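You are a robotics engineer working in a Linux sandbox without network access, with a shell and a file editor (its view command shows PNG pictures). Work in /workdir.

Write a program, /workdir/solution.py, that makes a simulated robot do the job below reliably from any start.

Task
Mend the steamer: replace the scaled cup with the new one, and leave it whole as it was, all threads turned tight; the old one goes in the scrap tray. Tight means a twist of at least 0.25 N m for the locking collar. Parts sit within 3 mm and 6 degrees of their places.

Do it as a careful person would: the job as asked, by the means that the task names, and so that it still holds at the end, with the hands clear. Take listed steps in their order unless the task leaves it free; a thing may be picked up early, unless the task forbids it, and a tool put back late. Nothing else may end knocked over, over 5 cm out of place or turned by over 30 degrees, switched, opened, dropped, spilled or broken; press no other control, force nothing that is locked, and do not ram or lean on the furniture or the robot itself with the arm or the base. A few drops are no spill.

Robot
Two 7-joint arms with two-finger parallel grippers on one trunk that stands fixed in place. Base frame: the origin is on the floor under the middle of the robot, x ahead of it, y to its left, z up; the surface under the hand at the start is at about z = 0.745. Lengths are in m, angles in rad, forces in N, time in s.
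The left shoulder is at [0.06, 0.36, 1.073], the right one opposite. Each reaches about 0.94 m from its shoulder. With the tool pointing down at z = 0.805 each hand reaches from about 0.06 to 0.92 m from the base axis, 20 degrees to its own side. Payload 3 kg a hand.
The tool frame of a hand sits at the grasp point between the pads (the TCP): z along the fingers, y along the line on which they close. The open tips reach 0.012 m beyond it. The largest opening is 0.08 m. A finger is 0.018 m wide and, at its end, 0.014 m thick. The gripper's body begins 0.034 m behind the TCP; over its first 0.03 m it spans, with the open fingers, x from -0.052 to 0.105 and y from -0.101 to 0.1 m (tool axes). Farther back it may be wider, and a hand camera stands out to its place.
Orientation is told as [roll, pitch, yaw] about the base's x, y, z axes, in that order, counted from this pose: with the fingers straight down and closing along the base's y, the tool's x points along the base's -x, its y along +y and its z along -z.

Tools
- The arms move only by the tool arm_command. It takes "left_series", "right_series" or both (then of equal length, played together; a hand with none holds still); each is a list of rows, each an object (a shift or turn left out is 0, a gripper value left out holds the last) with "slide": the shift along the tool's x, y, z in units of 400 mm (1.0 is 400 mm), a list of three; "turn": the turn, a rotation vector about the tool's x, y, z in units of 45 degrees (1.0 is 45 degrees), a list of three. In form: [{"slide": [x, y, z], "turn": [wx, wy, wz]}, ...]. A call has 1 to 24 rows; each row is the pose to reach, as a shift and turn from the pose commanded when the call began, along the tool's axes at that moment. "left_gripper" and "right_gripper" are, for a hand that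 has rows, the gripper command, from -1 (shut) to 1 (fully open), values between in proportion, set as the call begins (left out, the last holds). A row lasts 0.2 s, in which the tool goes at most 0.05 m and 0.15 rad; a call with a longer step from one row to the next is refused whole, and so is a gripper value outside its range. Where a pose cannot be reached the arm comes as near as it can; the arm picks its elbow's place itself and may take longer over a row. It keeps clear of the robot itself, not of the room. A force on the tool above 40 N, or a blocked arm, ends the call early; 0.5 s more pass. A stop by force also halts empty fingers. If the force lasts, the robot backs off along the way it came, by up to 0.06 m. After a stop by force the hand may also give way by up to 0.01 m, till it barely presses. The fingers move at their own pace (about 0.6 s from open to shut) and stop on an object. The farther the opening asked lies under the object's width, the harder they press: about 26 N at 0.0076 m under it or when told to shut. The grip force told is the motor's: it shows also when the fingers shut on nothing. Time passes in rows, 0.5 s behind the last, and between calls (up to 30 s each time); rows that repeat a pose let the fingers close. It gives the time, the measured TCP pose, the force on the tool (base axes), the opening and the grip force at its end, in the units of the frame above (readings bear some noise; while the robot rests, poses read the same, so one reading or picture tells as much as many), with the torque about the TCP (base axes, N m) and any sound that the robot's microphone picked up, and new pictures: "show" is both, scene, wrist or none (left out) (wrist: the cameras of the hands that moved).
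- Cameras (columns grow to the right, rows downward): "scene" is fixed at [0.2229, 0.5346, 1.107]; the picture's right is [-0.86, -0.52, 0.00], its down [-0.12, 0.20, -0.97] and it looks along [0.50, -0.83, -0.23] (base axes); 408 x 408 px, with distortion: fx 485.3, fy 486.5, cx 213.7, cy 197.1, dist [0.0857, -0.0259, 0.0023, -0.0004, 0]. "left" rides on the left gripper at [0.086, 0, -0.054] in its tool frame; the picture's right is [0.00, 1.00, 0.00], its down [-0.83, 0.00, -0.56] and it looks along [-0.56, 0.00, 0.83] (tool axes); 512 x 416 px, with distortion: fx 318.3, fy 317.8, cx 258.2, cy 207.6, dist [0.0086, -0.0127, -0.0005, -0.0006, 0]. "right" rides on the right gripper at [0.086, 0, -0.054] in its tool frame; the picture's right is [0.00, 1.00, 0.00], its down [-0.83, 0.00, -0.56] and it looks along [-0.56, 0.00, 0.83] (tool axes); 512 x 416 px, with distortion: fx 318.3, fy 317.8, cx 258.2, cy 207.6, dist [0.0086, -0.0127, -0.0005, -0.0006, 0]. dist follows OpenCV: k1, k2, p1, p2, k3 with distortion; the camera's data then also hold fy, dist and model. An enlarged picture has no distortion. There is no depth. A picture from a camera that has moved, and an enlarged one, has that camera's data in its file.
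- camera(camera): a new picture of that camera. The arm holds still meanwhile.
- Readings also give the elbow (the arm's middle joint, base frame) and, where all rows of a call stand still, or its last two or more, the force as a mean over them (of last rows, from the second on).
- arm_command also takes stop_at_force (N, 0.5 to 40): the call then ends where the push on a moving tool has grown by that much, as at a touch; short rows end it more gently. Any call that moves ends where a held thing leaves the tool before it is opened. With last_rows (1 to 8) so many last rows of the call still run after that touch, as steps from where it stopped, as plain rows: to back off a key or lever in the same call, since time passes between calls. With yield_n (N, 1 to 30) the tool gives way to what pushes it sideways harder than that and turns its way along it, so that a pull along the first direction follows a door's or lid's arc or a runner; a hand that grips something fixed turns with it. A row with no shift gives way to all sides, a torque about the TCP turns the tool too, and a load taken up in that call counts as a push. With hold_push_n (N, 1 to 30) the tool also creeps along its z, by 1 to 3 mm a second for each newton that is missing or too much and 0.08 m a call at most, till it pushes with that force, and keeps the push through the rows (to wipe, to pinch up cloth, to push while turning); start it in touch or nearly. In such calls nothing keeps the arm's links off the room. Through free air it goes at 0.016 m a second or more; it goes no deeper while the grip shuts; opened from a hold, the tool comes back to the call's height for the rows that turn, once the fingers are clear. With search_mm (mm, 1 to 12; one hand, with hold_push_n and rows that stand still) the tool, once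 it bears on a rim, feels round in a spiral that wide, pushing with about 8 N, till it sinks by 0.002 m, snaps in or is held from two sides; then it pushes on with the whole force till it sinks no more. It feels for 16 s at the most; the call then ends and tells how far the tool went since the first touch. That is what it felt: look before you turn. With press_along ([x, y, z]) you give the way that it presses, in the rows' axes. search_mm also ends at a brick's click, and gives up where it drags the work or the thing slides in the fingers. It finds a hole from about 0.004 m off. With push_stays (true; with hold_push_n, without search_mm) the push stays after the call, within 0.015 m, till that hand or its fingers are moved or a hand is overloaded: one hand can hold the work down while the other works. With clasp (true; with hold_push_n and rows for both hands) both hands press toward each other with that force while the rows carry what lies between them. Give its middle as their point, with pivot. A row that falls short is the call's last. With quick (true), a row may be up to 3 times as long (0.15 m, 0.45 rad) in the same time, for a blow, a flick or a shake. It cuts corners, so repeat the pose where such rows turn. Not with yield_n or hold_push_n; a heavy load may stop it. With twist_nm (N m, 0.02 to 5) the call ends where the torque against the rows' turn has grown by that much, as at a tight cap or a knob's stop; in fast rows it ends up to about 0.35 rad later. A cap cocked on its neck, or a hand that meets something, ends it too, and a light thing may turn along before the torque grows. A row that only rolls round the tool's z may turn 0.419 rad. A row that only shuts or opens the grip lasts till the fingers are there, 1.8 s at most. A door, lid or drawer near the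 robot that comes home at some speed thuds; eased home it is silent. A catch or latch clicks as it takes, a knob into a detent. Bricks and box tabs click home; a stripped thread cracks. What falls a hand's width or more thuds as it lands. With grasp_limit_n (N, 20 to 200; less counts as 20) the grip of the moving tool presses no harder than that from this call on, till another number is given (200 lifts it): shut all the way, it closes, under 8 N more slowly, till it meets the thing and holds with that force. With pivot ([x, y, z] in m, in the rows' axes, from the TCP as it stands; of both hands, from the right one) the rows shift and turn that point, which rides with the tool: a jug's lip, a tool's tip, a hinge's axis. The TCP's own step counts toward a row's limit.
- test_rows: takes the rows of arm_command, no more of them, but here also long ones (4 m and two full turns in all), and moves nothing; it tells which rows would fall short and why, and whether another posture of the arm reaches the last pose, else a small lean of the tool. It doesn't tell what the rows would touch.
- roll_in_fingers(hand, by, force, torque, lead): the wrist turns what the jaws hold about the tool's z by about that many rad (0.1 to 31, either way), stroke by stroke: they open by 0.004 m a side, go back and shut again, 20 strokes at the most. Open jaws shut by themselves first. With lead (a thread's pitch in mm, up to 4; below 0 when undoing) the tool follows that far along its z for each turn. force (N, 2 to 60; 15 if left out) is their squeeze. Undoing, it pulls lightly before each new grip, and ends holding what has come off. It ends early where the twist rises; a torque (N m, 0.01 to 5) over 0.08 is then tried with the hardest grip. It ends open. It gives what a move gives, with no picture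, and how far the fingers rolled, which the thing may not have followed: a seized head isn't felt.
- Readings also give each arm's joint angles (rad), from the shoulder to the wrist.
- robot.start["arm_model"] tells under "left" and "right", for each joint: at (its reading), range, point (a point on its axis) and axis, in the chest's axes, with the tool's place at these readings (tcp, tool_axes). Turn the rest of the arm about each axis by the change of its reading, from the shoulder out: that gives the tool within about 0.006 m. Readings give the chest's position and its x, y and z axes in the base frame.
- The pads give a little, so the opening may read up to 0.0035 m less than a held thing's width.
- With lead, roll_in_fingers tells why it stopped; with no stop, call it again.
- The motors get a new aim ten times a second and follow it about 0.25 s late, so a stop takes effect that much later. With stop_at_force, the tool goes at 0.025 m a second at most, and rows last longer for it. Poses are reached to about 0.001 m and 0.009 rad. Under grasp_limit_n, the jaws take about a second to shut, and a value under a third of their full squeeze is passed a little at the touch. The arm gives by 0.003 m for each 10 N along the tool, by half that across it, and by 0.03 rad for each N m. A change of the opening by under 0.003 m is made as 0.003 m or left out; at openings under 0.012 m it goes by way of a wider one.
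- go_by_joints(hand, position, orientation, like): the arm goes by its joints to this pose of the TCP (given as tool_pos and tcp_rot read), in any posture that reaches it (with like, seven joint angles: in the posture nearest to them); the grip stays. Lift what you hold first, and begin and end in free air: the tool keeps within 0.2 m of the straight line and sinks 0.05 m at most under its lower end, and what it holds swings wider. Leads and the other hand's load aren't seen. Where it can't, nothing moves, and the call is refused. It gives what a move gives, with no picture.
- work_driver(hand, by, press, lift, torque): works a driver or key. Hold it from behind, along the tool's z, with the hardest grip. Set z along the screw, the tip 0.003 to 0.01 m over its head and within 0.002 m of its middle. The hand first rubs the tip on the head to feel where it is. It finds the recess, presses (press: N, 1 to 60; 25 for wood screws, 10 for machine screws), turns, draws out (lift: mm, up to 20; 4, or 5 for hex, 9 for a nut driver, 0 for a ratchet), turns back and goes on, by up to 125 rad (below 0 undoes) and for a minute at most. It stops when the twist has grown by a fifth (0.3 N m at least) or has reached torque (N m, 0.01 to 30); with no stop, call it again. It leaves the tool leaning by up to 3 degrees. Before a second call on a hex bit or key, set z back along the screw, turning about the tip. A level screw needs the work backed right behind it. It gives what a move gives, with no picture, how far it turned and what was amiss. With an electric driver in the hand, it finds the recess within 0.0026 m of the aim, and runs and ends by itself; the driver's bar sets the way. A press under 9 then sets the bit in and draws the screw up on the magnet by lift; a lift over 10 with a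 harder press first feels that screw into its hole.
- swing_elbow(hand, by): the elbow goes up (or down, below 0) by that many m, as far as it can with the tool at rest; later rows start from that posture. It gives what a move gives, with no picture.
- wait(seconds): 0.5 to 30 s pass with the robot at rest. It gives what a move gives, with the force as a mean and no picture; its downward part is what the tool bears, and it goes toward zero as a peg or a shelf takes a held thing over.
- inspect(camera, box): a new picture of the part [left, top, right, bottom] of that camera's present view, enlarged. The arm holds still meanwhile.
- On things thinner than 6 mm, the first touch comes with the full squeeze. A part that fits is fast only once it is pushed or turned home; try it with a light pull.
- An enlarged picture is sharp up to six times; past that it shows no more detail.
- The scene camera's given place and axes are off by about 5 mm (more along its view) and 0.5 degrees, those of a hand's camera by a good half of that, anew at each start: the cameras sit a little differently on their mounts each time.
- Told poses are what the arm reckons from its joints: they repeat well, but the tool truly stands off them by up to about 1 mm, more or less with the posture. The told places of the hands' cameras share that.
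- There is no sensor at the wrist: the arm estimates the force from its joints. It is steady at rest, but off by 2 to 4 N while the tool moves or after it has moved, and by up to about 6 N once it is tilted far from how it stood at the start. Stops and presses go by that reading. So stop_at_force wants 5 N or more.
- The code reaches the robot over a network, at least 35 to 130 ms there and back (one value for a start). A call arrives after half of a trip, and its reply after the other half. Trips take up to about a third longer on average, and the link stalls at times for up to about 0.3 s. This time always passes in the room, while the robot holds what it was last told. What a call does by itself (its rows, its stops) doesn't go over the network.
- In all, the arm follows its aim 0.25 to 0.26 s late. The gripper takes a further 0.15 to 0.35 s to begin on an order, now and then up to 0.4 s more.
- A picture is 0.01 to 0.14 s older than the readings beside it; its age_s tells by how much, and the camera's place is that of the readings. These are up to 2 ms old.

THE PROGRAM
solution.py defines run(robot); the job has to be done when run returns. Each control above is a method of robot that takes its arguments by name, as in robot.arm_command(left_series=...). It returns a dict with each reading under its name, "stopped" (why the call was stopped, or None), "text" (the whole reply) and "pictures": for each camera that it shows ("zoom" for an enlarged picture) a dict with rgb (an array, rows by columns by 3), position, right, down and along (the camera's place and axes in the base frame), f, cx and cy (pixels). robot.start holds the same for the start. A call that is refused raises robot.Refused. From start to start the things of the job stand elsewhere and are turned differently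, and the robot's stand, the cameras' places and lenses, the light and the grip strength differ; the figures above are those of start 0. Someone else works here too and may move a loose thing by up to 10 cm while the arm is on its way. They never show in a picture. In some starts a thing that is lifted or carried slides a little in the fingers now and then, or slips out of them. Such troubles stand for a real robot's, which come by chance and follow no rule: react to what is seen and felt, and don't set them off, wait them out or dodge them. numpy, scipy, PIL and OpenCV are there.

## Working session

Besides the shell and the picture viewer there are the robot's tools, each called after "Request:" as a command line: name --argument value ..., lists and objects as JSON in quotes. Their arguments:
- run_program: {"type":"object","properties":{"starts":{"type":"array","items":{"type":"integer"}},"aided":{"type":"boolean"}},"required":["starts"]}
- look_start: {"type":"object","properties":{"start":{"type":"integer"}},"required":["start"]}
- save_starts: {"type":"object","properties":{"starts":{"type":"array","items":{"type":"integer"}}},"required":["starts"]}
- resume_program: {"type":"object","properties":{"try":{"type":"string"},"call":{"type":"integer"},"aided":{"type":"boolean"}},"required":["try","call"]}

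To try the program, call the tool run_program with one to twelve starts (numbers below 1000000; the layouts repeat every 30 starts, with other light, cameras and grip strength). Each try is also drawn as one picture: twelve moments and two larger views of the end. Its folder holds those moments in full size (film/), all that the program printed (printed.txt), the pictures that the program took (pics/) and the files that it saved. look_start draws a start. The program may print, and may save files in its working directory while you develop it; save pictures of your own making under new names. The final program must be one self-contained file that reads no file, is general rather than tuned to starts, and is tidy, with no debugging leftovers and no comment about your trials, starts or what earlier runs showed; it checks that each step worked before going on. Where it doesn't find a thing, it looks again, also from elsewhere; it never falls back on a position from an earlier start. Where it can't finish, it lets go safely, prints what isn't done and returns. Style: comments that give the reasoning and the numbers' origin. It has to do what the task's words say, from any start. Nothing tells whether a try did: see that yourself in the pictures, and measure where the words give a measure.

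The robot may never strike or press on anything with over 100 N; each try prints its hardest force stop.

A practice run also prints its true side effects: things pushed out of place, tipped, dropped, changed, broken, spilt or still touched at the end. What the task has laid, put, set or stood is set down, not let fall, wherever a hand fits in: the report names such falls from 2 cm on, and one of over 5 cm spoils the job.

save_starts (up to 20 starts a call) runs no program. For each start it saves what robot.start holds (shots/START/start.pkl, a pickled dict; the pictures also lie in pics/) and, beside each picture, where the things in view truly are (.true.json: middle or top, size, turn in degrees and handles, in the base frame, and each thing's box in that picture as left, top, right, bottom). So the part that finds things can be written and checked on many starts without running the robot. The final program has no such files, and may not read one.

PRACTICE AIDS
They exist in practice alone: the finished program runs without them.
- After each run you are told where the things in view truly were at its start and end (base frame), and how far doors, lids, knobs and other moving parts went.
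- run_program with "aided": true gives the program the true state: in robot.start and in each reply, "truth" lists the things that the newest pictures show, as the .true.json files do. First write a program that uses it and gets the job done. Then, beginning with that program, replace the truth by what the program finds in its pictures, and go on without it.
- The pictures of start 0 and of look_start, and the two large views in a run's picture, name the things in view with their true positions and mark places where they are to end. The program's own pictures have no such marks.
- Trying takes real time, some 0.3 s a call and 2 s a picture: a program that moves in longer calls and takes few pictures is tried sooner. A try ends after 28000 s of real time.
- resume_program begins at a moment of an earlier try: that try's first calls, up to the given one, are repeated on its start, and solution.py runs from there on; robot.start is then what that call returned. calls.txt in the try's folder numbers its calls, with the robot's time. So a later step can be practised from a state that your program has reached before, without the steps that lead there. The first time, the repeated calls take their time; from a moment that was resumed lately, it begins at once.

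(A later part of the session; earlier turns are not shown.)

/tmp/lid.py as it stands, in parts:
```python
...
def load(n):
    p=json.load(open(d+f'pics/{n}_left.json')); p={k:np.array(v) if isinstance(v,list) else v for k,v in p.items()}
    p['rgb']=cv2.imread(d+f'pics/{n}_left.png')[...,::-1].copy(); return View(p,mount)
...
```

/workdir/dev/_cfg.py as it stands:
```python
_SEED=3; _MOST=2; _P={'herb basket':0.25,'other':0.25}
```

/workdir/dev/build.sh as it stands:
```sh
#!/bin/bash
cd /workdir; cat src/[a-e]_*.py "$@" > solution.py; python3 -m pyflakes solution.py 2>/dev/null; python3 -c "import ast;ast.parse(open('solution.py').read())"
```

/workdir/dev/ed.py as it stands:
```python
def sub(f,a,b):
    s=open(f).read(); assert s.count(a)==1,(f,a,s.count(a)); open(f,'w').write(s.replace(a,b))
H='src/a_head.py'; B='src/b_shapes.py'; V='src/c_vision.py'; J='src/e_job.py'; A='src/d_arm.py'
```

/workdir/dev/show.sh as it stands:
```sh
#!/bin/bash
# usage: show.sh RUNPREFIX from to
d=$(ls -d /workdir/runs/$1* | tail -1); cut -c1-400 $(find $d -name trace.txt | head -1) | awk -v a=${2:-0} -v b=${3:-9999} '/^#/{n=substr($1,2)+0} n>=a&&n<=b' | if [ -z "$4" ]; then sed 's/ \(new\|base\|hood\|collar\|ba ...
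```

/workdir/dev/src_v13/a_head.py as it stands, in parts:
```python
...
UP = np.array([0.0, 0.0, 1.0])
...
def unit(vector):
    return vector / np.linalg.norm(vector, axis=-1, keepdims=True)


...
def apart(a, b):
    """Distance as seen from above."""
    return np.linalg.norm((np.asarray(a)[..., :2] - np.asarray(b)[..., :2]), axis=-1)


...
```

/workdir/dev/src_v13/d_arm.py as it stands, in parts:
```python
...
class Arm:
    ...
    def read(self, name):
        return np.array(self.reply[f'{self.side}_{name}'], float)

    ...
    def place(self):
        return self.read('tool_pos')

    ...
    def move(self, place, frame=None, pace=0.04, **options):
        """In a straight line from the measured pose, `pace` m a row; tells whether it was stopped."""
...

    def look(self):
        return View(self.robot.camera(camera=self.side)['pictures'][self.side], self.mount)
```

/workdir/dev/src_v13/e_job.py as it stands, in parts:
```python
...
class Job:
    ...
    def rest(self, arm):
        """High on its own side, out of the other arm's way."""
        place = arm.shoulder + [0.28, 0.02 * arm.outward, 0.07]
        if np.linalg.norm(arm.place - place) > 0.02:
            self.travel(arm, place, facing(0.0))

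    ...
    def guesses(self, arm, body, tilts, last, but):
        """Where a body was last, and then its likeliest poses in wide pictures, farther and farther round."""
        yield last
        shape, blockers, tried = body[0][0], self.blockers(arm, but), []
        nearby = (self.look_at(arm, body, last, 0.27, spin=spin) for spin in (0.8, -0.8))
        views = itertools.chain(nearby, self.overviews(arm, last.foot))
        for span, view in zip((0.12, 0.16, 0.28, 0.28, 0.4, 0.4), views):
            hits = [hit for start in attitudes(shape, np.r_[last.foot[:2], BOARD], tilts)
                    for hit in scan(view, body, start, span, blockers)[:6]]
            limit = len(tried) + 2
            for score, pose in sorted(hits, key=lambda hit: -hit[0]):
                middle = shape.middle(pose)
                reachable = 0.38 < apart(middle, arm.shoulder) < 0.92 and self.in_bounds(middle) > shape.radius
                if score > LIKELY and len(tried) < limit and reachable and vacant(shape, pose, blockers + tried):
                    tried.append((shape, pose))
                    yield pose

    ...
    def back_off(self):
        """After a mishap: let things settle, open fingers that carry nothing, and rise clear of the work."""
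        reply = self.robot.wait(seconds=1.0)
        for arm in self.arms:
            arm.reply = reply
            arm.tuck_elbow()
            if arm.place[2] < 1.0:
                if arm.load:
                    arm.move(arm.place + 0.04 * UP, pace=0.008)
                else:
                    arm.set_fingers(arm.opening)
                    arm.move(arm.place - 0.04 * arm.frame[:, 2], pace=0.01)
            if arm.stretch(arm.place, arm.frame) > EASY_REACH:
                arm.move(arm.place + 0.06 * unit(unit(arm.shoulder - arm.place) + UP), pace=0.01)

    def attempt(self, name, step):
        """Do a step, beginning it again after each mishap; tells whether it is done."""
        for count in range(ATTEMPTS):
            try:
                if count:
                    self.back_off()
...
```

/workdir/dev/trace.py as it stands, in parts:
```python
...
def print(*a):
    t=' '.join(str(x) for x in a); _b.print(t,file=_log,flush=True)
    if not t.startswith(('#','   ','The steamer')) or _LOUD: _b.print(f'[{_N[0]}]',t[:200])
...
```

Request:
run_program --starts '[201,206,151,143,156,167,172,178,162,175]' --aided true

```text
start 201: the program ran to its end; ended at 500 s after 319 calls; force stops 0; side effects: none; picture: runs/079_start201/film.png
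truly, at the start (base frame, m): new cup middle [0.762, 0.203, 0.781], turned 108.0 degrees; vent lid middle [0.76, -0.04, 0.872], turned -90.0 degrees; locking collar middle [0.76, -0.04, 0.866], turned -90.0 degrees; face hood middle [0.76, -0.04, 0.935], turned -90.0 degrees; scrap top [0.675, -0.315, 0.758], turned -90.0 degrees; scrap tray middle [0.675, -0.315, 0.765], turned -90.0 degrees; steamer base middle [0.76, -0.04, 0.796], turned -90.0 degrees
truly, at the end (base frame, m): new cup middle [0.761, -0.037, 0.826], turned 89.0 degrees; vent lid middle [0.761, -0.036, 0.872], turned -99.0 degrees; locking collar middle [0.762, -0.038, 0.866], turned 67.0 degrees; face hood middle [0.762, -0.038, 0.935], turned -87.0 degrees; scaled cup middle [0.676, -0.314, 0.785], turned -109.0 degrees; scrap top [0.676, -0.314, 0.758], turned -90.0 degrees
[70] take off the locking collar: the locking collar slipped out of the fingers

start 206: the program ran to its end; ended at 431 s after 293 calls; force stops 0; side effects: none; picture: runs/079_start206/film.png
truly, at the start (base frame, m): new cup middle [0.67, 0.194, 0.781], turned -165.0 degrees; vent lid middle [0.76, -0.09, 0.872], turned -90.0 degrees; locking collar middle [0.76, -0.09, 0.866], turned -90.0 degrees; face hood middle [0.76, -0.09, 0.935], turned -90.0 degrees; scrap top [0.675, -0.365, 0.758], turned -90.0 degrees; scrap tray middle [0.675, -0.365, 0.765], turned -90.0 degrees
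truly, at the end (base frame, m): new cup middle [0.764, -0.088, 0.826], turned 173.0 degrees; vent lid middle [0.763, -0.088, 0.872], turned -92.0 degrees; locking collar middle [0.764, -0.089, 0.866], turned -100.0 degrees; face hood middle [0.764, -0.089, 0.935], turned -90.0 degrees; scaled cup middle [0.678, -0.361, 0.785], turned -111.0 degrees; scrap top [0.676, -0.364, 0.758], turned -90.0 degrees
[133] put on the new cup: the new cup is not where it was seen

start 151: the program ran to its end; ended at 613 s after 364 calls; force stops 0; side effects: none; picture: runs/079_start151/film.png
truly, at the start (base frame, m): new cup middle [0.818, 0.026, 0.781], turned 142.0 degrees; vent lid middle [0.81, -0.09, 0.872], turned -90.0 degrees; locking collar middle [0.81, -0.09, 0.866], turned -90.0 degrees; face hood middle [0.81, -0.09, 0.935], turned -90.0 degrees; scrap top [0.725, -0.365, 0.758], turned -90.0 degrees; scrap tray middle [0.725, -0.365, 0.765], turned -90.0 degrees
truly, at the end (base frame, m): new cup middle [0.813, -0.088, 0.826], turned -162.0 degrees; vent lid middle [0.814, -0.087, 0.872], turned -91.0 degrees; locking collar middle [0.813, -0.088, 0.866], turned -106.0 degrees; face hood middle [0.813, -0.088, 0.935], turned -2.0 degrees; scaled cup middle [0.724, -0.362, 0.785], turned -110.0 degrees; scrap top [0.726, -0.365, 0.758], turned -90.0 degrees
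[140] put on the new cup: the new cup slipped out of the fingers
[149] ! fallen new cup [0.817 0.022 0.779] [0. 2.]
[157] put on the new cup: the new cup slipped out of the fingers
[166] ! fallen new cup [0.817 0.023 0.779] [0. 1.]
[220] put on the locking collar: the locking collar is not where it was seen
[302] ! tipped the hood toward 9
[321] put on the face hood: the face hood is not to be found
[328] ! fallen face hood [0.464 0.056 0.785] [67. 42.]

start 143: the program ran to its end; ended at 597 s after 356 calls; force stops 0; side effects: none; picture: runs/079_start143/film.png
truly, at the start (base frame, m): new cup middle [0.678, 0.101, 0.781], turned 180.0 degrees; vent lid middle [0.76, -0.04, 0.872], turned -90.0 degrees; locking collar middle [0.76, -0.04, 0.866], turned -90.0 degrees; face hood middle [0.76, -0.04, 0.935], turned -90.0 degrees; scrap top [0.675, -0.315, 0.758], turned -90.0 degrees; scrap tray middle [0.675, -0.315, 0.765], turned -90.0 degrees
truly, at the end (base frame, m): new cup middle [0.765, -0.036, 0.826], turned 163.0 degrees; vent lid middle [0.765, -0.036, 0.872], turned -95.0 degrees; locking collar middle [0.764, -0.036, 0.866], turned -101.0 degrees; face hood middle [0.764, -0.036, 0.935], turned -117.0 degrees; scaled cup middle [0.676, -0.312, 0.785], turned -110.0 degrees; scrap top [0.676, -0.314, 0.758], turned -90.0 degrees
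[186] put on the locking collar: the locking collar is not where it was seen
[286] ! tipped the hood toward 98
[305] put on the face hood: the face hood is not to be found
[320] ! fallen face hood [ 0.523 -0.067  0.788] [67. 93.]

start 156: the program ran to its end; ended at 1840 s after 592 calls; force stops 0; side effects: none; picture: runs/079_start156/film.png
truly, at the start (base frame, m): new cup middle [0.85, 0.25, 0.781], turned -178.0 degrees; vent lid middle [0.81, 0.11, 0.872], turned -90.0 degrees; locking collar middle [0.81, 0.11, 0.866], turned -90.0 degrees; face hood middle [0.81, 0.11, 0.935], turned -90.0 degrees; scrap top [0.725, -0.165, 0.758], turned -90.0 degrees; scrap tray middle [0.725, -0.165, 0.765], turned -90.0 degrees
truly, at the end (base frame, m): vent lid middle [0.814, 0.107, 0.872], turned -88.0 degrees; locking collar middle [0.814, 0.107, 0.866], turned -7.0 degrees; face hood middle [0.412, 0.335, 0.786], turned -171.0 degrees; scaled cup middle [0.727, -0.163, 0.785], turned -107.0 degrees; scrap top [0.726, -0.165, 0.758], turned -90.0 degrees
[134] put on the new cup: the new cup is not where it was seen
[284] ! tipped the hood toward -66
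[301] put on the face hood: the face hood is not to be found
[357] put on the face hood: the face hood is not to be found
[416] put on the face hood: the face hood is not to be found
[474] put on the face hood: the face hood is not to be found
[528] put on the face hood: the face hood is not to be found
[586] put on the face hood: the face hood is not to be found
[592] Not done: put on the face hood; press the hood home; check the work

start 167: the program ran to its end; ended at 610 s after 379 calls; force stops 0; side effects: none; picture: runs/079_start167/film.png
truly, at the start (base frame, m): new cup middle [0.71, 0.187, 0.781], turned -36.0 degrees; vent lid middle [0.76, 0.01, 0.872], turned -90.0 degrees; locking collar middle [0.76, 0.01, 0.866], turned -90.0 degrees; face hood middle [0.76, 0.01, 0.935], turned -90.0 degrees; scrap top [0.675, -0.265, 0.758], turned -90.0 degrees; scrap tray middle [0.675, -0.265, 0.765], turned -90.0 degrees
truly, at the end (base frame, m): vent lid middle [0.766, 0.009, 0.872], turned -92.0 degrees; locking collar middle [0.765, 0.009, 0.866], turned -9.0 degrees; face hood middle [0.765, 0.009, 0.935], turned 153.0 degrees; scaled cup middle [0.678, -0.266, 0.785], turned -108.0 degrees; scrap top [0.676, -0.265, 0.758], turned -90.0 degrees
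[265] ! tipped the hood toward 64
[282] put on the face hood: the face hood is not to be found
[289] ! fallen face hood [0.829 0.389 0.787] [67. 14.]
[328] put on the face hood: there is no room for the left hand
[337] ! fallen face hood [0.79  0.388 0.788] [67. 93.]

start 172: the program ran to its end; ended at 574 s after 346 calls; force stops 0; side effects: none; picture: runs/079_start172/film.png
truly, at the start (base frame, m): new cup middle [0.643, 0.072, 0.781], turned 79.0 degrees; vent lid middle [0.66, -0.04, 0.872], turned -90.0 degrees; locking collar middle [0.66, -0.04, 0.866], turned -90.0 degrees; face hood middle [0.66, -0.04, 0.935], turned -90.0 degrees; scrap top [0.575, -0.315, 0.758], turned -90.0 degrees; scrap tray middle [0.575, -0.315, 0.765], turned -90.0 degrees
truly, at the end (base frame, m): new cup middle [0.664, -0.037, 0.826], turned 91.0 degrees; vent lid middle [0.663, -0.037, 0.872], turned -92.0 degrees; locking collar middle [0.664, -0.037, 0.866], turned -101.0 degrees; face hood middle [0.664, -0.037, 0.935], turned 8.0 degrees; scaled cup middle [0.575, -0.31, 0.785], turned -111.0 degrees; scrap top [0.576, -0.314, 0.758], turned -90.0 degrees
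[283] ! tipped the hood toward -12
[304] put on the face hood: the face hood is not to be found
[311] ! fallen face hood [ 0.439 -0.11   0.79 ] [60.  4.]

start 178: the program ran to its end; ended at 604 s after 363 calls; force stops 0; side effects: none; picture: runs/079_start178/film.png
truly, at the start (base frame, m): new cup middle [0.731, 0.185, 0.781], turned 57.0 degrees; vent lid middle [0.76, -0.04, 0.872], turned -90.0 degrees; locking collar middle [0.76, -0.04, 0.866], turned -90.0 degrees; face hood middle [0.76, -0.04, 0.935], turned -90.0 degrees; scrap top [0.675, -0.315, 0.758], turned -90.0 degrees; scrap tray middle [0.675, -0.315, 0.765], turned -90.0 degrees
truly, at the end (base frame, m): new cup middle [0.764, -0.037, 0.826], turned 39.0 degrees; vent lid middle [0.764, -0.036, 0.872], turned -92.0 degrees; locking collar middle [0.764, -0.037, 0.866], turned -82.0 degrees; face hood middle [0.764, -0.037, 0.935], turned 93.0 degrees; scaled cup middle [0.675, -0.312, 0.785], turned -109.0 degrees; scrap top [0.676, -0.314, 0.758], turned -90.0 degrees
[197] put on the locking collar: the locking collar is not where it was seen
[296] ! tipped the hood toward -52
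[313] put on the face hood: the face hood is not to be found
[328] ! fallen face hood [0.407 0.071 0.786] [ 67. -55.]

start 162: the program ran to its end; ended at 580 s after 358 calls; force stops 0; side effects: none; picture: runs/079_start162/film.png
truly, at the start (base frame, m): new cup middle [0.635, 0.272, 0.781], turned -37.0 degrees; vent lid middle [0.66, 0.01, 0.872], turned -90.0 degrees; locking collar middle [0.66, 0.01, 0.866], turned -90.0 degrees; face hood middle [0.66, 0.01, 0.935], turned -90.0 degrees; scrap top [0.575, -0.265, 0.758], turned -90.0 degrees; steamer base middle [0.66, 0.01, 0.796], turned -90.0 degrees
truly, at the end (base frame, m): vent lid middle [0.664, 0.009, 0.872], turned -92.0 degrees; locking collar middle [0.664, 0.009, 0.866], turned -14.0 degrees; face hood middle [0.664, 0.009, 0.935], turned 103.0 degrees; scaled cup middle [0.578, -0.263, 0.785], turned -111.0 degrees; scrap top [0.576, -0.265, 0.758], turned -90.0 degrees
[208] put on the locking collar: the locking collar is not where it was seen
[293] ! tipped the hood toward 96
[310] put on the face hood: the face hood is not to be found
[318] ! fallen face hood [0.596 0.501 0.788] [66. 97.]

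start 175: the program ran to its end; ended at 631 s after 365 calls; force stops 0; side effects: none; picture: runs/079_start175/film.png
truly, at the start (base frame, m): new cup middle [0.705, 0.086, 0.781], turned -19.0 degrees; vent lid middle [0.66, -0.04, 0.872], turned -90.0 degrees; locking collar middle [0.66, -0.04, 0.866], turned -90.0 degrees; face hood middle [0.66, -0.04, 0.935], turned -90.0 degrees; scrap top [0.575, -0.315, 0.758], turned -90.0 degrees; scrap tray middle [0.575, -0.315, 0.765], turned -90.0 degrees; steamer base middle [0.66, -0.04, 0.796], turned -90.0 degrees
truly, at the end (base frame, m): new cup middle [0.665, -0.036, 0.826], turned 11.0 degrees; vent lid middle [0.665, -0.036, 0.872], turned -95.0 degrees; locking collar middle [0.665, -0.036, 0.866], turned -97.0 degrees; face hood middle [0.665, -0.036, 0.935], turned 7.0 degrees; scaled cup middle [0.577, -0.313, 0.785], turned -112.0 degrees; scrap top [0.576, -0.314, 0.758], turned -90.0 degrees
[31] take off the face hood: the face hood slipped out of the fingers
[40] ! fallen face hood [ 0.438 -0.078  0.79 ] [0. 3.]
[295] ! tipped the hood toward -26
[313] put on the face hood: the face hood is not to be found
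[328] ! fallen face hood [ 0.438 -0.134  0.791] [60.  8.]
```

```bash
cd /workdir; cat dev/sh2.sh; for x in "151 212 226" "143 178 192" "178 189 203" "162 200 214"; do set -- $x; echo "== $1"; awk -v a=$2 -v b=$3 '/^#/{n=substr($1,2)+0} n>=a&&n<=b' runs/079_start$1/trace.txt | grep -E "pic|likeliest|put on|^ +fit" | awk '/pic/{match($0,/collar=[^y]*/); print $1,$4,substr($0,RSTART,RLENGTH); next} /fit/{last=$0; next} {print "   lastfit",last; print}' | cut -c1-150; done
```

```text
#!/bin/bash
# compact trace: sh2.sh RUN from to THING
W=400 /workdir/dev/show.sh $1 $2 $3 t | python3 -c "
import sys,re
keep=sys.argv[1].split(',') if len(sys.argv)>1 else []
fits=[]
def flush():
    global fits
    if fits: print('     ',len(fits),'fits, best',max(fits,key=lambda l:float(l.split()[1])).strip()); fits=[]
for l in sys.stdin:
    l=l.rstrip()
    if l.strip().startswith('fit '): fits.append(l); continue
    flush()
    l=re.sub(r'(\w+)=\[[^]]*\]\S* ?',lambda m:m.group(0) if m.group(1) in keep else '',l)
    l=re.sub(r' Tz \S+','',l); l=re.sub(r' el \S+','',l)
    print(l[:200])
flush()
" $4
== 151
#212 look_at<close_look<see_part collar=[0.590 0.169 0.781]
   lastfit        fit 0.82 [0.5905 0.1707 0.7432]
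       likeliest 0.82 [0.5905 0.1707 0.7797] tilt 0
#214 look_at<both_sides<second_look collar=[0.590 0.169 0.781]
#216 look_at<both_sides<second_look collar=[0.590 0.169 0.781]
   lastfit        fit 0.79 [0.5899 0.1702 0.7438]
       likeliest 0.79 [0.5899 0.1702 0.7803] tilt 0
#220 approach<grasp<fetch collar=[0.576 0.257 0.781]
   lastfit        fit -0.03 [0.5900 0.1709 0.7448]
put on the locking collar: the locking collar is not where it was seen
#225 look_at<close_look<see_part collar=[0.576 0.257 0.781]
   lastfit        fit 0.15 [0.5813 0.1588 0.7453]
       likeliest None
== 143
#178 look_at<close_look<see_part collar=[0.388 0.079 0.781]
   lastfit        fit 0.81 [0.3900 0.0801 0.7444]
       likeliest 0.81 [0.3900 0.0801 0.7809] tilt 0
#180 look_at<both_sides<second_look collar=[0.388 0.079 0.781]
#182 look_at<both_sides<second_look collar=[0.388 0.079 0.781]
   lastfit        fit 0.75 [0.3896 0.0795 0.7458]
       likeliest 0.75 [0.3896 0.0795 0.7823] tilt 0
#186 approach<grasp<fetch collar=[0.461 0.115 0.781]
   lastfit        fit -0.01 [0.3899 0.0799 0.7460]
put on the locking collar: the locking collar is not where it was seen
#191 look_at<close_look<see_part collar=[0.461 0.115 0.781]
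   lastfit        fit 0.09 [0.3690 0.0608 0.7450]
       likeliest None
== 178
#189 look_at<close_look<see_part collar=[0.540 0.170 0.781]
   lastfit        fit 0.83 [0.5400 0.1707 0.7433]
       likeliest 0.83 [0.5400 0.1707 0.7798] tilt 0
#191 look_at<both_sides<second_look collar=[0.540 0.170 0.781]
#193 look_at<both_sides<second_look collar=[0.540 0.170 0.781]
   lastfit        fit 0.81 [0.5396 0.1703 0.7438]
       likeliest 0.81 [0.5396 0.1703 0.7803] tilt 0
#197 approach<grasp<fetch collar=[0.522 0.241 0.781]
   lastfit        fit -0.03 [0.5395 0.1698 0.7450]
put on the locking collar: the locking collar is not where it was seen
#202 look_at<close_look<see_part collar=[0.522 0.241 0.781]
   lastfit        fit 0.10 [0.5258 0.1517 0.7451]
       likeliest None
== 162
#200 look_at<close_look<see_part collar=[0.799 0.389 0.781]
   lastfit        fit 0.78 [0.8004 0.3904 0.7442]
       likeliest 0.78 [0.8004 0.3904 0.7807] tilt 0
#202 look_at<both_sides<second_look collar=[0.799 0.389 0.781]
#204 look_at<both_sides<second_look collar=[0.799 0.389 0.781]
   lastfit        fit 0.77 [0.8001 0.3905 0.7446]
       likeliest 0.77 [0.8001 0.3905 0.7811] tilt 0
#208 approach<grasp<fetch collar=[0.817 0.482 0.781]
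   lastfit        fit -0.02 [0.8003 0.3907 0.7449]
put on the locking collar: the locking collar is not where it was seen
#213 look_at<close_look<see_part collar=[0.817 0.482 0.781]
   lastfit        fit 0.08 [0.8046 0.4064 0.7450]
       likeliest None
```

View /workdir/runs/079_start156/film.png

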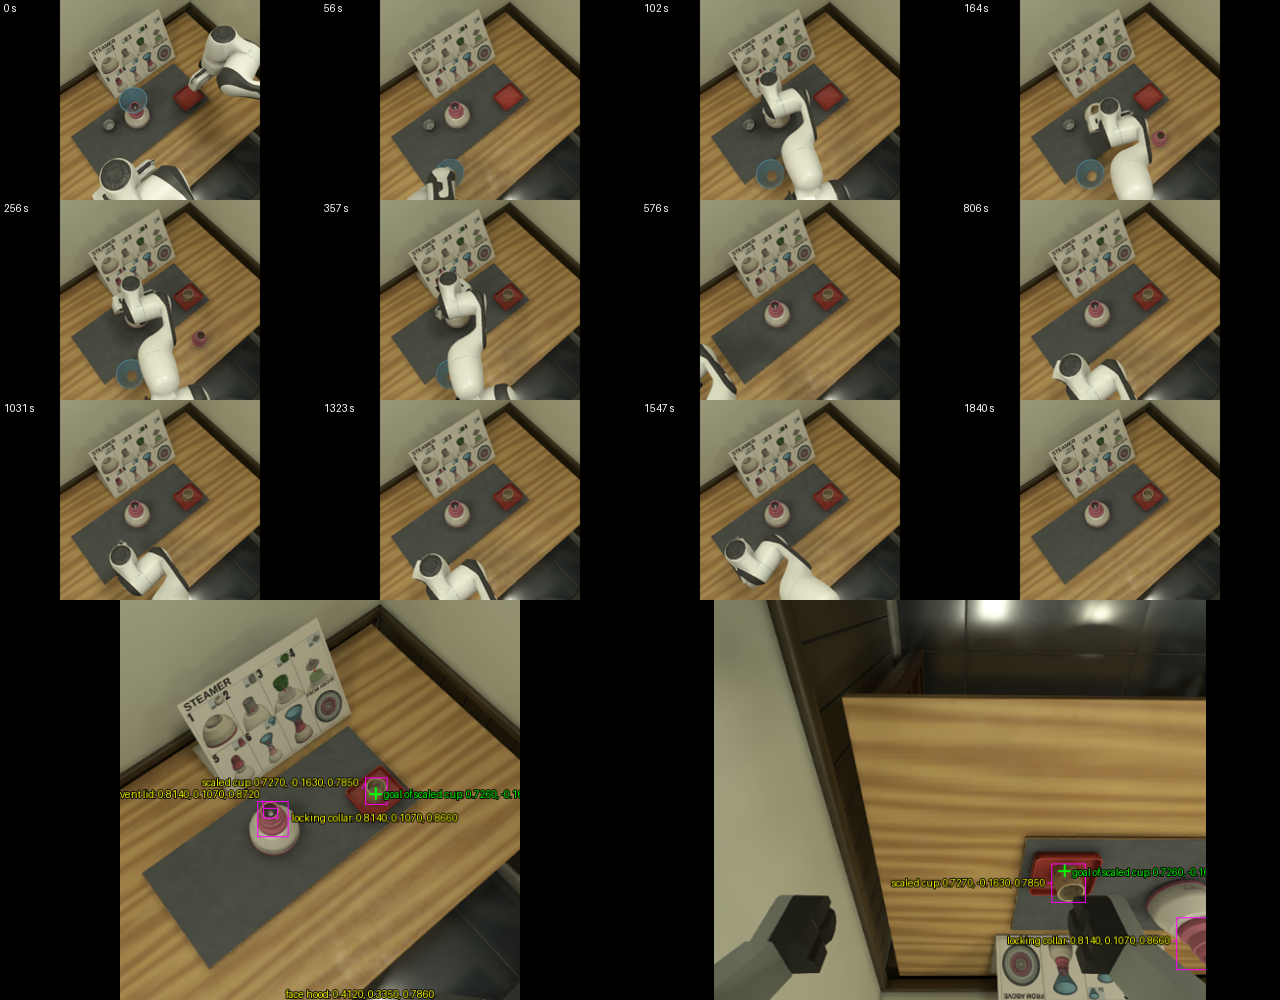

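```bash
cd /workdir && python3 - <<'E'
import sys; sys.path.insert(0,'dev')
from ed import *
sub(J,"reachable = 0.38 < apart(middle","reachable = 0.32 < apart(middle")
E
grep -l "_RESUME" dev/*.py dev/*.sh | grep -v _res.py; cat dev/res*.py dev/res*.sh dev/mkres* 2>/dev/null | head -30; grep -n -E "^#(27[6-9]|28[0-6]) " runs/079_start156/trace.txt | cut -c1-130; sed -n 240,256p runs/079_start156/calls.txt | tr '\n' ';'
```

```text
dev/_res15.py
dev/mk15.py
dev/resume.py
dev/rf.py
dev/trace.py
# usage: resume.py TRY STEP [STOP] -> writes dev/_res.py
import sys,pickle,glob,base64,zlib
d=sorted(glob.glob(f'/workdir/runs/{sys.argv[1]}*'))[-1]
S=pickle.load(open(glob.glob(d+'/**/states.pkl',recursive=True)[0],'rb'))
if len(sys.argv)<3:
    print([(i,n,name) for i,(n,name,_) in S.items()]); sys.exit()
i=int(sys.argv[2]); n,name,s=S[i]
open('/workdir/dev/_res.py','w').write(f"\nimport base64,zlib\n_RESUME=({i},_pickle.loads(zlib.decompress(base64.b64decode({base64.b64encode(zlib.compress(pickle.dumps(s)))!r}))))\n_STOP={sys.argv[3] if len(sys.argv)>3 else 99}\n")
print(d,'call',n,name)
380:#276 439.7 l set_fingers<let_go<screw_down [0.8144 0.1068 0.8856] [0.00 -0.01 -0.47] F [0 1 -0] Tz 0.02 w 0.0753 el 0.27 q[0.3
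381:#277 441.1 l go<let_go<screw_down [0.8130 0.1082 0.9272] [0.00 -0.01 -0.48] F [3 1 -1] Tz -0.01 w 0.0753 el 0.27 q[0.3 1.0 0.1
382:#278 442.1 l go<let_go<screw_down [0.8138 0.1063 0.9290] [0.00 -0.01 -0.47] F [3 2 -1] Tz -0.11 w 0.0753 el 0.26 q[0.3 1.0 0.1
383:#279 444.4 l go<travel<_put2 [0.6144 0.2555 0.8811] [0.00 0.00 -0.18] F [3 2 0] Tz -0.04 w 0.0753 el 0.33 q[0.2 0.3 0.0 2.2 -0
384:#280 445.5 l go<travel<_put2 [0.6144 0.2551 0.8707] [0.00 0.00 -0.18] F [2 3 0] Tz -0.08 w 0.0753 el 0.33 q[0.2 0.3 0.0 2.2 -0
385:#281 446.9 l set_fingers<_put2<attempt [0.6145 0.2553 0.8705] [0.00 0.00 -0.18] F [2 3 -0] Tz -0.11 w 0.0 el 0.33 q[0.2 0.4 0.
386:#282 449.1 l _put2<attempt<run [0.6278 0.2284 0.7998] [0.00 0.00 -0.19] F [1 2 1] Tz -0.07 w 0.0 el 0.31 q[0.2 0.5 0.0 2.1 -0.
387:#283 451.4 l _put2<attempt<run [0.6265 0.2283 0.9199] [0.00 -0.00 -0.19] F [2 1 0] Tz -0.09 w 0.0 el 0.32 q[0.2 0.3 0.0 2.1 -0
388:#284 452.8 l set_fingers<_put2<attempt [0.6266 0.2283 0.9199] [0.00 -0.00 -0.19] F [2 1 -0] Tz -0.10 w 0.0753 el 0.33 q[0.2 0.
390:#285 454.2 l go<travel<look_at [0.5687 0.3118 0.9271] [0.00 -0.00 -0.09] F [1 2 -0] Tz -0.12 w 0.0753 el 0.35 q[0.1 0.1 -0.0 2
391:#286 pic left look_at<close_look<see_part new=[0.814 0.107 0.826]y165 lid=[0.814 0.107 0.872]y-88 collar=[0.814 0.107 0.866]y-
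240 397.9 s arm_command;241 399.7 s arm_command;242 403.4 s arm_command;243 404.4 s arm_command;244 405.4 s arm_command;245 406.5 s arm_command;246 407.5 s arm_command;247 408.5 s arm_command;248 409.6 s arm_command;249 410.6 s arm_command;250 411.6 s arm_command;251 412.6 s arm_command;252 413.6 s arm_command;253 414.7 s arm_command;254 415.7 s arm_command;255 416.7 s arm_command;256 417.7 s arm_command;
```

```bash
cd /workdir && grep -E "^28[3-5] " runs/079_start156/calls.txt; python3 dev/resume.py 079_start156; i=$(python3 -c "
import pickle
S=pickle.load(open('runs/079_start156/states.pkl','rb')); print([i for i,(n,name,_) in S.items() if name=='put on the face hood'][0])"); python3 dev/resume.py 079_start156 $i; echo "ATTEMPTS=3" > dev/_cfg.py; dev/build.sh dev/trace.py dev/_res.py dev/_cfg.py
```

```text
283 451.4 s arm_command
284 452.8 s arm_command
285 454.2 s arm_command
[(0, 0, 'find the things'), (1, 4, 'take off the face hood'), (2, 36, 'take off the locking collar'), (3, 81, 'take off the herb basket'), (4, 100, 'scrap the scaled cup'), (5, 124, 'put on the new cup'), (6, 164, 'put on the herb basket'), (7, 188, 'put on the locking collar'), (8, 212, 'tighten the collar'), (9, 278, 'put on the face hood'), (10, 586, 'press the hood home'), (11, 586, 'check the work')]
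/workdir/runs/079_start156 call 278 put on the face hood
```

Request:
resume_program --try "079_start156" --call 284 --aided true

```text
start 156: the program ran to its end; ended at 662 s after 81 calls; force stops 0; side effects: none; picture: runs/080_start156/film.png
truly, at the start (base frame, m): new cup middle [0.85, 0.25, 0.781], turned -178.0 degrees; vent lid middle [0.81, 0.11, 0.872], turned -90.0 degrees; locking collar middle [0.81, 0.11, 0.866], turned -90.0 degrees; face hood middle [0.81, 0.11, 0.935], turned -90.0 degrees; scrap top [0.725, -0.165, 0.758], turned -90.0 degrees; scrap tray middle [0.725, -0.165, 0.765], turned -90.0 degrees
truly, at the end (base frame, m): vent lid middle [0.814, 0.107, 0.872], turned -88.0 degrees; locking collar middle [0.814, 0.107, 0.866], turned -7.0 degrees; face hood middle [0.814, 0.107, 0.936], turned -87.0 degrees; scaled cup middle [0.727, -0.163, 0.785], turned -107.0 degrees; scrap top [0.726, -0.165, 0.758], turned -90.0 degrees
[19] put on the face hood: the face hood is not to be found
[42] ! fallen face hood [0.413 0.335 0.786] [  68. -174.]
[66] press the hood home: the left arm cannot get to [0.79 0.12 1.01]
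[71] press the hood home: the left arm cannot get to [0.79 0.12 1.01]
[76] press the hood home: the left arm cannot get to [0.79 0.12 1.01]
[81] Not done: press the hood home; check the work
```

```bash
cd /workdir; grep -E "^#(5[3-9]|6[0-9]|7[01]) " runs/080_start156/trace.txt | cut -c1-330 | sed -E 's/ (new|lid|collar|hood|sca|base|tray|scrap)=[^ ]+ [^ ]+ [^ ]+//g'; ls -d runs/07[4-8]_* | awk -F start '$2%30==6'
```

```text
#53 625.4 l tuck_elbow<travel<pass_low [0.7057 0.2269 0.8390] [-0.52 -0.00 0.10] F [1 1 -2] Tz -0.24 w 0.0027 el 0.41 q[2.8 -0.7 -2.6 1.9 0.4 0.6 -0.2] left hand out of reach, approached as far as the arm can: row 1
#54 627.6 l go<travel<line_up [0.7051 0.2271 0.9841] [-0.52 -0.00 0.09] F [2 2 -1] Tz -0.11 w 0.0027 el 0.44 q[2.5 -0.6 -2.3 1.9 0.1 0.8 0.1] 
#55 629.4 l go<travel<line_up [0.8099 0.1617 0.9888] [-0.52 -0.00 0.05] F [2 2 -2] Tz -0.19 w 0.0027 el 0.41 q[2.8 -1.0 -2.3 1.2 -0.2 1.1 0.3] 
#56 630.5 l tuck_elbow<travel<line_up [0.8099 0.1624 0.9892] [-0.52 -0.00 0.05] F [3 2 -2] Tz -0.11 w 0.0027 el 0.39 q[2.8 -0.9 -2.4 1.2 -0.0 1.0 0.2] left hand out of reach, approached as far as the arm can: row 1
#57 pic left line_up<put_on<put_in
#58 632.0 l go<travel<line_up [0.8126 0.1604 0.9829] [-0.51 -0.00 0.05] F [3 3 0] Tz -0.18 w 0.0027 el 0.39 q[2.9 -0.9 -2.4 1.2 -0.0 1.0 0.2] 
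#59 632.9 l tuck_elbow<travel<line_up [0.8126 0.1604 0.9829] [-0.51 -0.00 0.05] F [3 3 0] Tz -0.17 w 0.0027 el 0.39 q[2.9 -0.9 -2.4 1.2 -0.0 1.0 0.2] left hand out of reach, approached as far as the arm can: row 1
#60 634.2 l put_on<put_in<attempt [0.8127 0.1602 0.9767] [-0.51 0.01 0.05] F [2 3 -0] Tz -0.16 w 0.0027 el 0.40 q[2.8 -0.9 -2.4 1.2 -0.1 1.0 0.3] 
#61 636.2 l lower<put_on<put_in [0.8124 0.1607 0.9616] [-0.51 0.00 0.05] F [4 3 1] Tz -0.26 w 0.0027 el 0.41 q[2.8 -1.0 -2.2 1.2 -0.3 1.0 0.3] stopped in row 6 (left hand): force
#62 637.4 l set_fingers<let_go<put_on [0.8124 0.1606 0.9613] [-0.51 0.00 0.05] F [2 2 1] Tz -0.14 w 0.0297 el 0.41 q[2.8 -1.0 -2.2 1.2 -0.3 1.0 0.3] 
#63 639.2 l go<let_go<put_on [0.8114 0.1914 1.0153] [-0.51 0.00 0.05] F [2 1 -0] Tz -0.16 w 0.0297 el 0.42 q[2.7 -1.0 -2.2 1.2 -0.3 1.1 0.3] 
#64 641.1 l go<travel<look_at [0.7921 0.1242 1.0100] [-0.06 -0.02 -0.28] F [1 3 -1] Tz -0.09 w 0.0297 el 0.37 q[2.9 -1.3 -1.7 1.0 -1.2 1.6 0.4] left hand out of reach, approached as far as the arm can: row 6 (row 6: joint 1 at its end (1 is at the shoulder); short by 0.009 m and 0.07 rad)
#65 642.0 l go<travel<look_at [0.7920 0.1233 1.0098] [-0.06 -0.02 -0.29] F [1 3 -1] Tz -0.04 w 0.0297 el 0.37 q[2.9 -1.3 -1.6 1.0 -1.3 1.7 0.4] left hand out of reach, approached as far as the arm can: row 1 (row 1: joint 1 at its end (1 is at the shoulder); short by 0.007 m and 0.07 rad)
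#66 642.8 l go<travel<look_at [0.7911 0.1241 1.0094] [-0.05 -0.02 -0.29] F [0 3 0] Tz -0.07 w 0.0297 el 0.37 q[2.9 -1.3 -1.6 1.0 -1.3 1.7 0.4] left hand out of reach, approached as far as the arm can: row 1 (row 1: joint 1 at its end (1 is at the shoulder); short by 0.008 m and 0.07 rad)
#67 644.4 l back_off<attempt<run [0.7910 0.1240 1.0095] [-0.05 -0.02 -0.29] F [0 2 0] Tz -0.05 w 0.0297 el 0.37 q[2.9 -1.3 -1.6 1.0 -1.3 1.7 0.4] 
#68 645.4 l tuck_elbow<back_off<attempt [0.7910 0.1240 1.0095] [-0.05 -0.02 -0.29] F [0 2 0] Tz -0.06 w 0.0297 el 0.37 q[2.9 -1.3 -1.6 1.0 -1.3 1.7 0.4] left hand out of reach, approached as far as the arm can: row 1
#69 646.2 l go<travel<look_at [0.7910 0.1240 1.0095] [-0.05 -0.02 -0.29] F [0 2 0] Tz -0.05 w 0.0297 el 0.37 q[2.9 -1.3 -1.6 1.0 -1.3 1.7 0.4] left hand out of reach, approached as far as the arm can: row 1 (row 1: joint 1 at its end (1 is at the shoulder); short by 0.008 m and 0.07 rad)
#70 647.0 l go<travel<look_at [0.7910 0.1240 1.0095] [-0.05 -0.02 -0.29] F [0 2 0] Tz -0.05 w 0.0297 el 0.37 q[2.9 -1.3 -1.6 1.0 -1.3 1.7 0.4] left hand out of reach, approached as far as the arm can: row 1 (row 1: joint 1 at its end (1 is at the shoulder); short by 0.008 m and 0.07 rad)
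#71 647.9 l go<travel<look_at [0.7910 0.1240 1.0095] [-0.05 -0.02 -0.29] F [0 2 0] Tz -0.05 w 0.0297 el 0.37 q[2.9 -1.3 -1.6 1.0 -1.3 1.7 0.4] left hand out of reach, approached as far as the arm can: row 1 (row 1: joint 1 at its end (1 is at the shoulder); short by 0.008 m and 0.07 rad)
runs/076_start126
runs/077_start126
```

```bash
cd /workdir && python3 - <<'E'
import glob,re
n=0
for f in sorted(glob.glob('runs/0[6-8]*/trace.txt')):
    q=[(m.group(1),m.group(2),[float(x) for x in m.group(3).split()]) for m in re.finditer(r'^#(\d+) \S+ (\w) .* q\[([^\]]*)\]',open(f).read(),re.M)]
    if not q: continue
    n+=1; big=[x for x in q if abs(x[2][0])>1.8]
    if big: print(f,len(big),big[0],big[-1][0],'of',q[-1][0])
print(n,'traces')
E
grep -E "^#(4[2-9]|5[0-3]) " runs/080_start156/trace.txt | cut -c1-200 | grep -v pic; grep -l go_by_joints runs/*/calls.txt | head
```

```text
runs/061_start185/trace.txt 100 ('153', 'r', [-2.1, -0.3, 2.7, 2.3, 0.2, 0.6, 0.8]) 534 of 534
runs/061_start189/trace.txt 6 ('215', 'r', [1.9, 0.6, -0.7, 2.2, -0.6, 0.5, 2.1]) 223 of 314
runs/062_start189/trace.txt 61 ('78', 'r', [-2.0, -0.5, 2.8, 1.9, 0.2, 0.8, -0.1]) 217 of 217
runs/067_start185/trace.txt 104 ('215', 'r', [-2.1, -0.8, 2.1, 1.9, 0.9, 1.0, -0.4]) 571 of 571
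runs/072_start112/trace.txt 193 ('280', 'r', [-2.3, -1.3, 1.7, 1.8, 1.3, 1.4, -1.9]) 549 of 549
runs/076_start123/trace.txt 73 ('257', 'r', [-2.0, -0.7, 2.3, 1.7, 0.7, 1.0, -0.4]) 354 of 406
runs/076_start124/trace.txt 66 ('352', 'r', [2.5, 0.8, -1.2, 2.5, -0.0, 0.8, 1.9]) 452 of 460
runs/080_start156/trace.txt 29 ('50', 'l', [2.2, -1.1, -2.0, 1.8, -0.7, 0.7, 0.5]) 79 of 81
67 traces
#44 604.0 l set_fingers<approach<grasp [0.4101 0.3265 0.9030] [0.00 0.00 1.23] F [1 2 -1] Tz -0.03 w 0.0294 el 0.34 q[-0.1 -0.3 0.2 2.9 0.1 0.5 1.3] 
#45 609.5 l go<travel<approach [0.3699 0.3314 0.8940] [0.67 -0.00 -1.46] F [2 1 -1] Tz -0.01 w 0.0294 el 0.41 q[0.3 -0.4 -0.4 3.0 -2.5 0.2 0.9] 
#47 613.1 l approach<grasp<fetch [0.4084 0.3349 0.8455] [0.67 -0.00 -1.47] F [0 2 1] Tz -0.17 w 0.0294 el 0.36 q[0.6 -0.0 -0.5 2.8 -2.8 0.3 1.4] 
#48 614.3 l set_fingers<shut_on<grasp [0.4083 0.3349 0.8455] [0.67 -0.00 -1.47] F [0 2 1] Tz -0.16 w 0.0027 el 0.36 q[0.6 -0.0 -0.5 2.8 -2.8 0.3 1.4] 
#49 616.1 l go<fetch<put_in [0.4082 0.3347 0.8654] [0.67 -0.00 -1.47] F [1 2 -1] Tz -0.18 w 0.0027 el 0.38 q[0.5 -0.1 -0.5 2.8 -2.7 0.3 1.2] 
#50 621.4 l go<travel<pass_low [0.7063 0.2272 0.8590] [-0.52 -0.01 0.10] F [2 2 -2] Tz -0.28 w 0.0024 el 0.55 q[2.2 -1.1 -2.0 1.8 -0.7 0.7 0.5] 
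#51 623.4 l tuck_elbow<travel<pass_low [0.7068 0.2273 0.8596] [-0.52 -0.01 0.10] F [2 0 -2] Tz -0.24 w 0.0027 el 0.41 q[2.8 -0.7 -2.6 1.9 0.3 0.6 -0.1] left hand out of reach, approached as far as the
#52 624.4 l go<travel<pass_low [0.7058 0.2271 0.8391] [-0.52 -0.00 0.09] F [1 1 -2] Tz -0.25 w 0.0027 el 0.42 q[2.8 -0.7 -2.6 1.9 0.3 0.6 -0.1] 
#53 625.4 l tuck_elbow<travel<pass_low [0.7057 0.2269 0.8390] [-0.52 -0.00 0.10] F [1 1 -2] Tz -0.24 w 0.0027 el 0.41 q[2.8 -0.7 -2.6 1.9 0.4 0.6 -0.2] left hand out of reach, approached as far as the
```

```bash
cd /workdir && grep -E "^#(7[7-9]|8[01]) " runs/080_start156/trace.txt | cut -c1-170; python3 - <<'E'
import sys; sys.path.insert(0,'dev')
from ed import *
sub(A,'''    def look(self):
''','''    def take_first_posture(self):
        """Keep the hand's pose, but with the joints about as they were at the start."""
        self.reply = self.robot.go_by_joints(
            hand=self.side, position=self.place.tolist(), orientation=self.read('tcp_rot').tolist(),
            like=[float(angle) for angle in self.robot.start[f'{self.side}_joint angles']])

    def look(self):
''')
sub(J,'''                arm.move(arm.place + 0.06 * unit(unit(arm.shoulder - arm.place) + UP), pace=0.01)
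''','''                arm.move(arm.place + 0.06 * unit(unit(arm.shoulder - arm.place) + UP), pace=0.01)
            # Near its shoulder an arm may slip into the mirror posture, where the first joint ends at 2.9 rad.
            if not arm.load and abs(arm.read('joint angles')[0]) > 2.5:
                with contextlib.suppress(Mishap, self.robot.Refused):
                    self.rest(arm)
                    arm.take_first_posture()
''')
E
dev/build.sh dev/trace.py dev/_res.py dev/_cfg.py
```

```text
#77 654.5 l back_off<attempt<run [0.7910 0.1240 1.0095] [-0.05 -0.02 -0.29] F [0 2 0] Tz -0.05 w 0.0297 el 0.37 q[2.9 -1.3 -1.6 1.0 -1.3 1.7 0.4] 
#78 655.4 l tuck_elbow<back_off<attempt [0.7910 0.1240 1.0095] [-0.05 -0.02 -0.29] F [0 2 0] Tz -0.04 w 0.0297 el 0.37 q[2.9 -1.3 -1.6 1.0 -1.3 1.7 0.4] left hand out of 
#79 656.3 l tuck_elbow<travel<rest [0.7910 0.1240 1.0095] [-0.05 -0.02 -0.29] F [0 2 0] Tz -0.05 w 0.0297 el 0.37 q[2.9 -1.3 -1.6 1.0 -1.3 1.7 0.4] left hand out of reach
#80 659.6 l go<travel<rest [0.3404 0.3790 1.1440] [0.01 0.00 0.00] F [1 3 1] Tz -0.08 w 0.0297 el 0.67 q[1.3 -1.5 -0.7 2.5 -0.8 1.9 0.9] 
#81 661.9 l tuck_elbow<travel<rest [0.3399 0.3788 1.1446] [0.01 0.00 0.00] F [-0 1 0] Tz 0.01 w 0.0297 el 0.38 q[0.1 -0.9 -0.1 2.6 -0.1 1.4 0.0] left hand out of reach, a
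```

Request:
resume_program --try "079_start156" --call 284 --aided true

```text
start 156: the program ran to its end; ended at 662 s after 91 calls; force stops 0; side effects: none; picture: runs/081_start156/film.png
truly, at the start (base frame, m): new cup middle [0.85, 0.25, 0.781], turned -178.0 degrees; vent lid middle [0.81, 0.11, 0.872], turned -90.0 degrees; locking collar middle [0.81, 0.11, 0.866], turned -90.0 degrees; face hood middle [0.81, 0.11, 0.935], turned -90.0 degrees; scrap top [0.725, -0.165, 0.758], turned -90.0 degrees; scrap tray middle [0.725, -0.165, 0.765], turned -90.0 degrees
truly, at the end (base frame, m): vent lid middle [0.814, 0.107, 0.872], turned -88.0 degrees; locking collar middle [0.815, 0.107, 0.866], turned -7.0 degrees; face hood middle [0.815, 0.107, 0.935], turned -87.0 degrees; scaled cup middle [0.727, -0.163, 0.785], turned -107.0 degrees; scrap top [0.726, -0.165, 0.758], turned -90.0 degrees
[20] put on the face hood: the face hood is not to be found
[42] ! fallen face hood [0.413 0.335 0.786] [  68. -174.]
[67] press the hood home: the left arm cannot get to [0.79 0.12 1.01]
```

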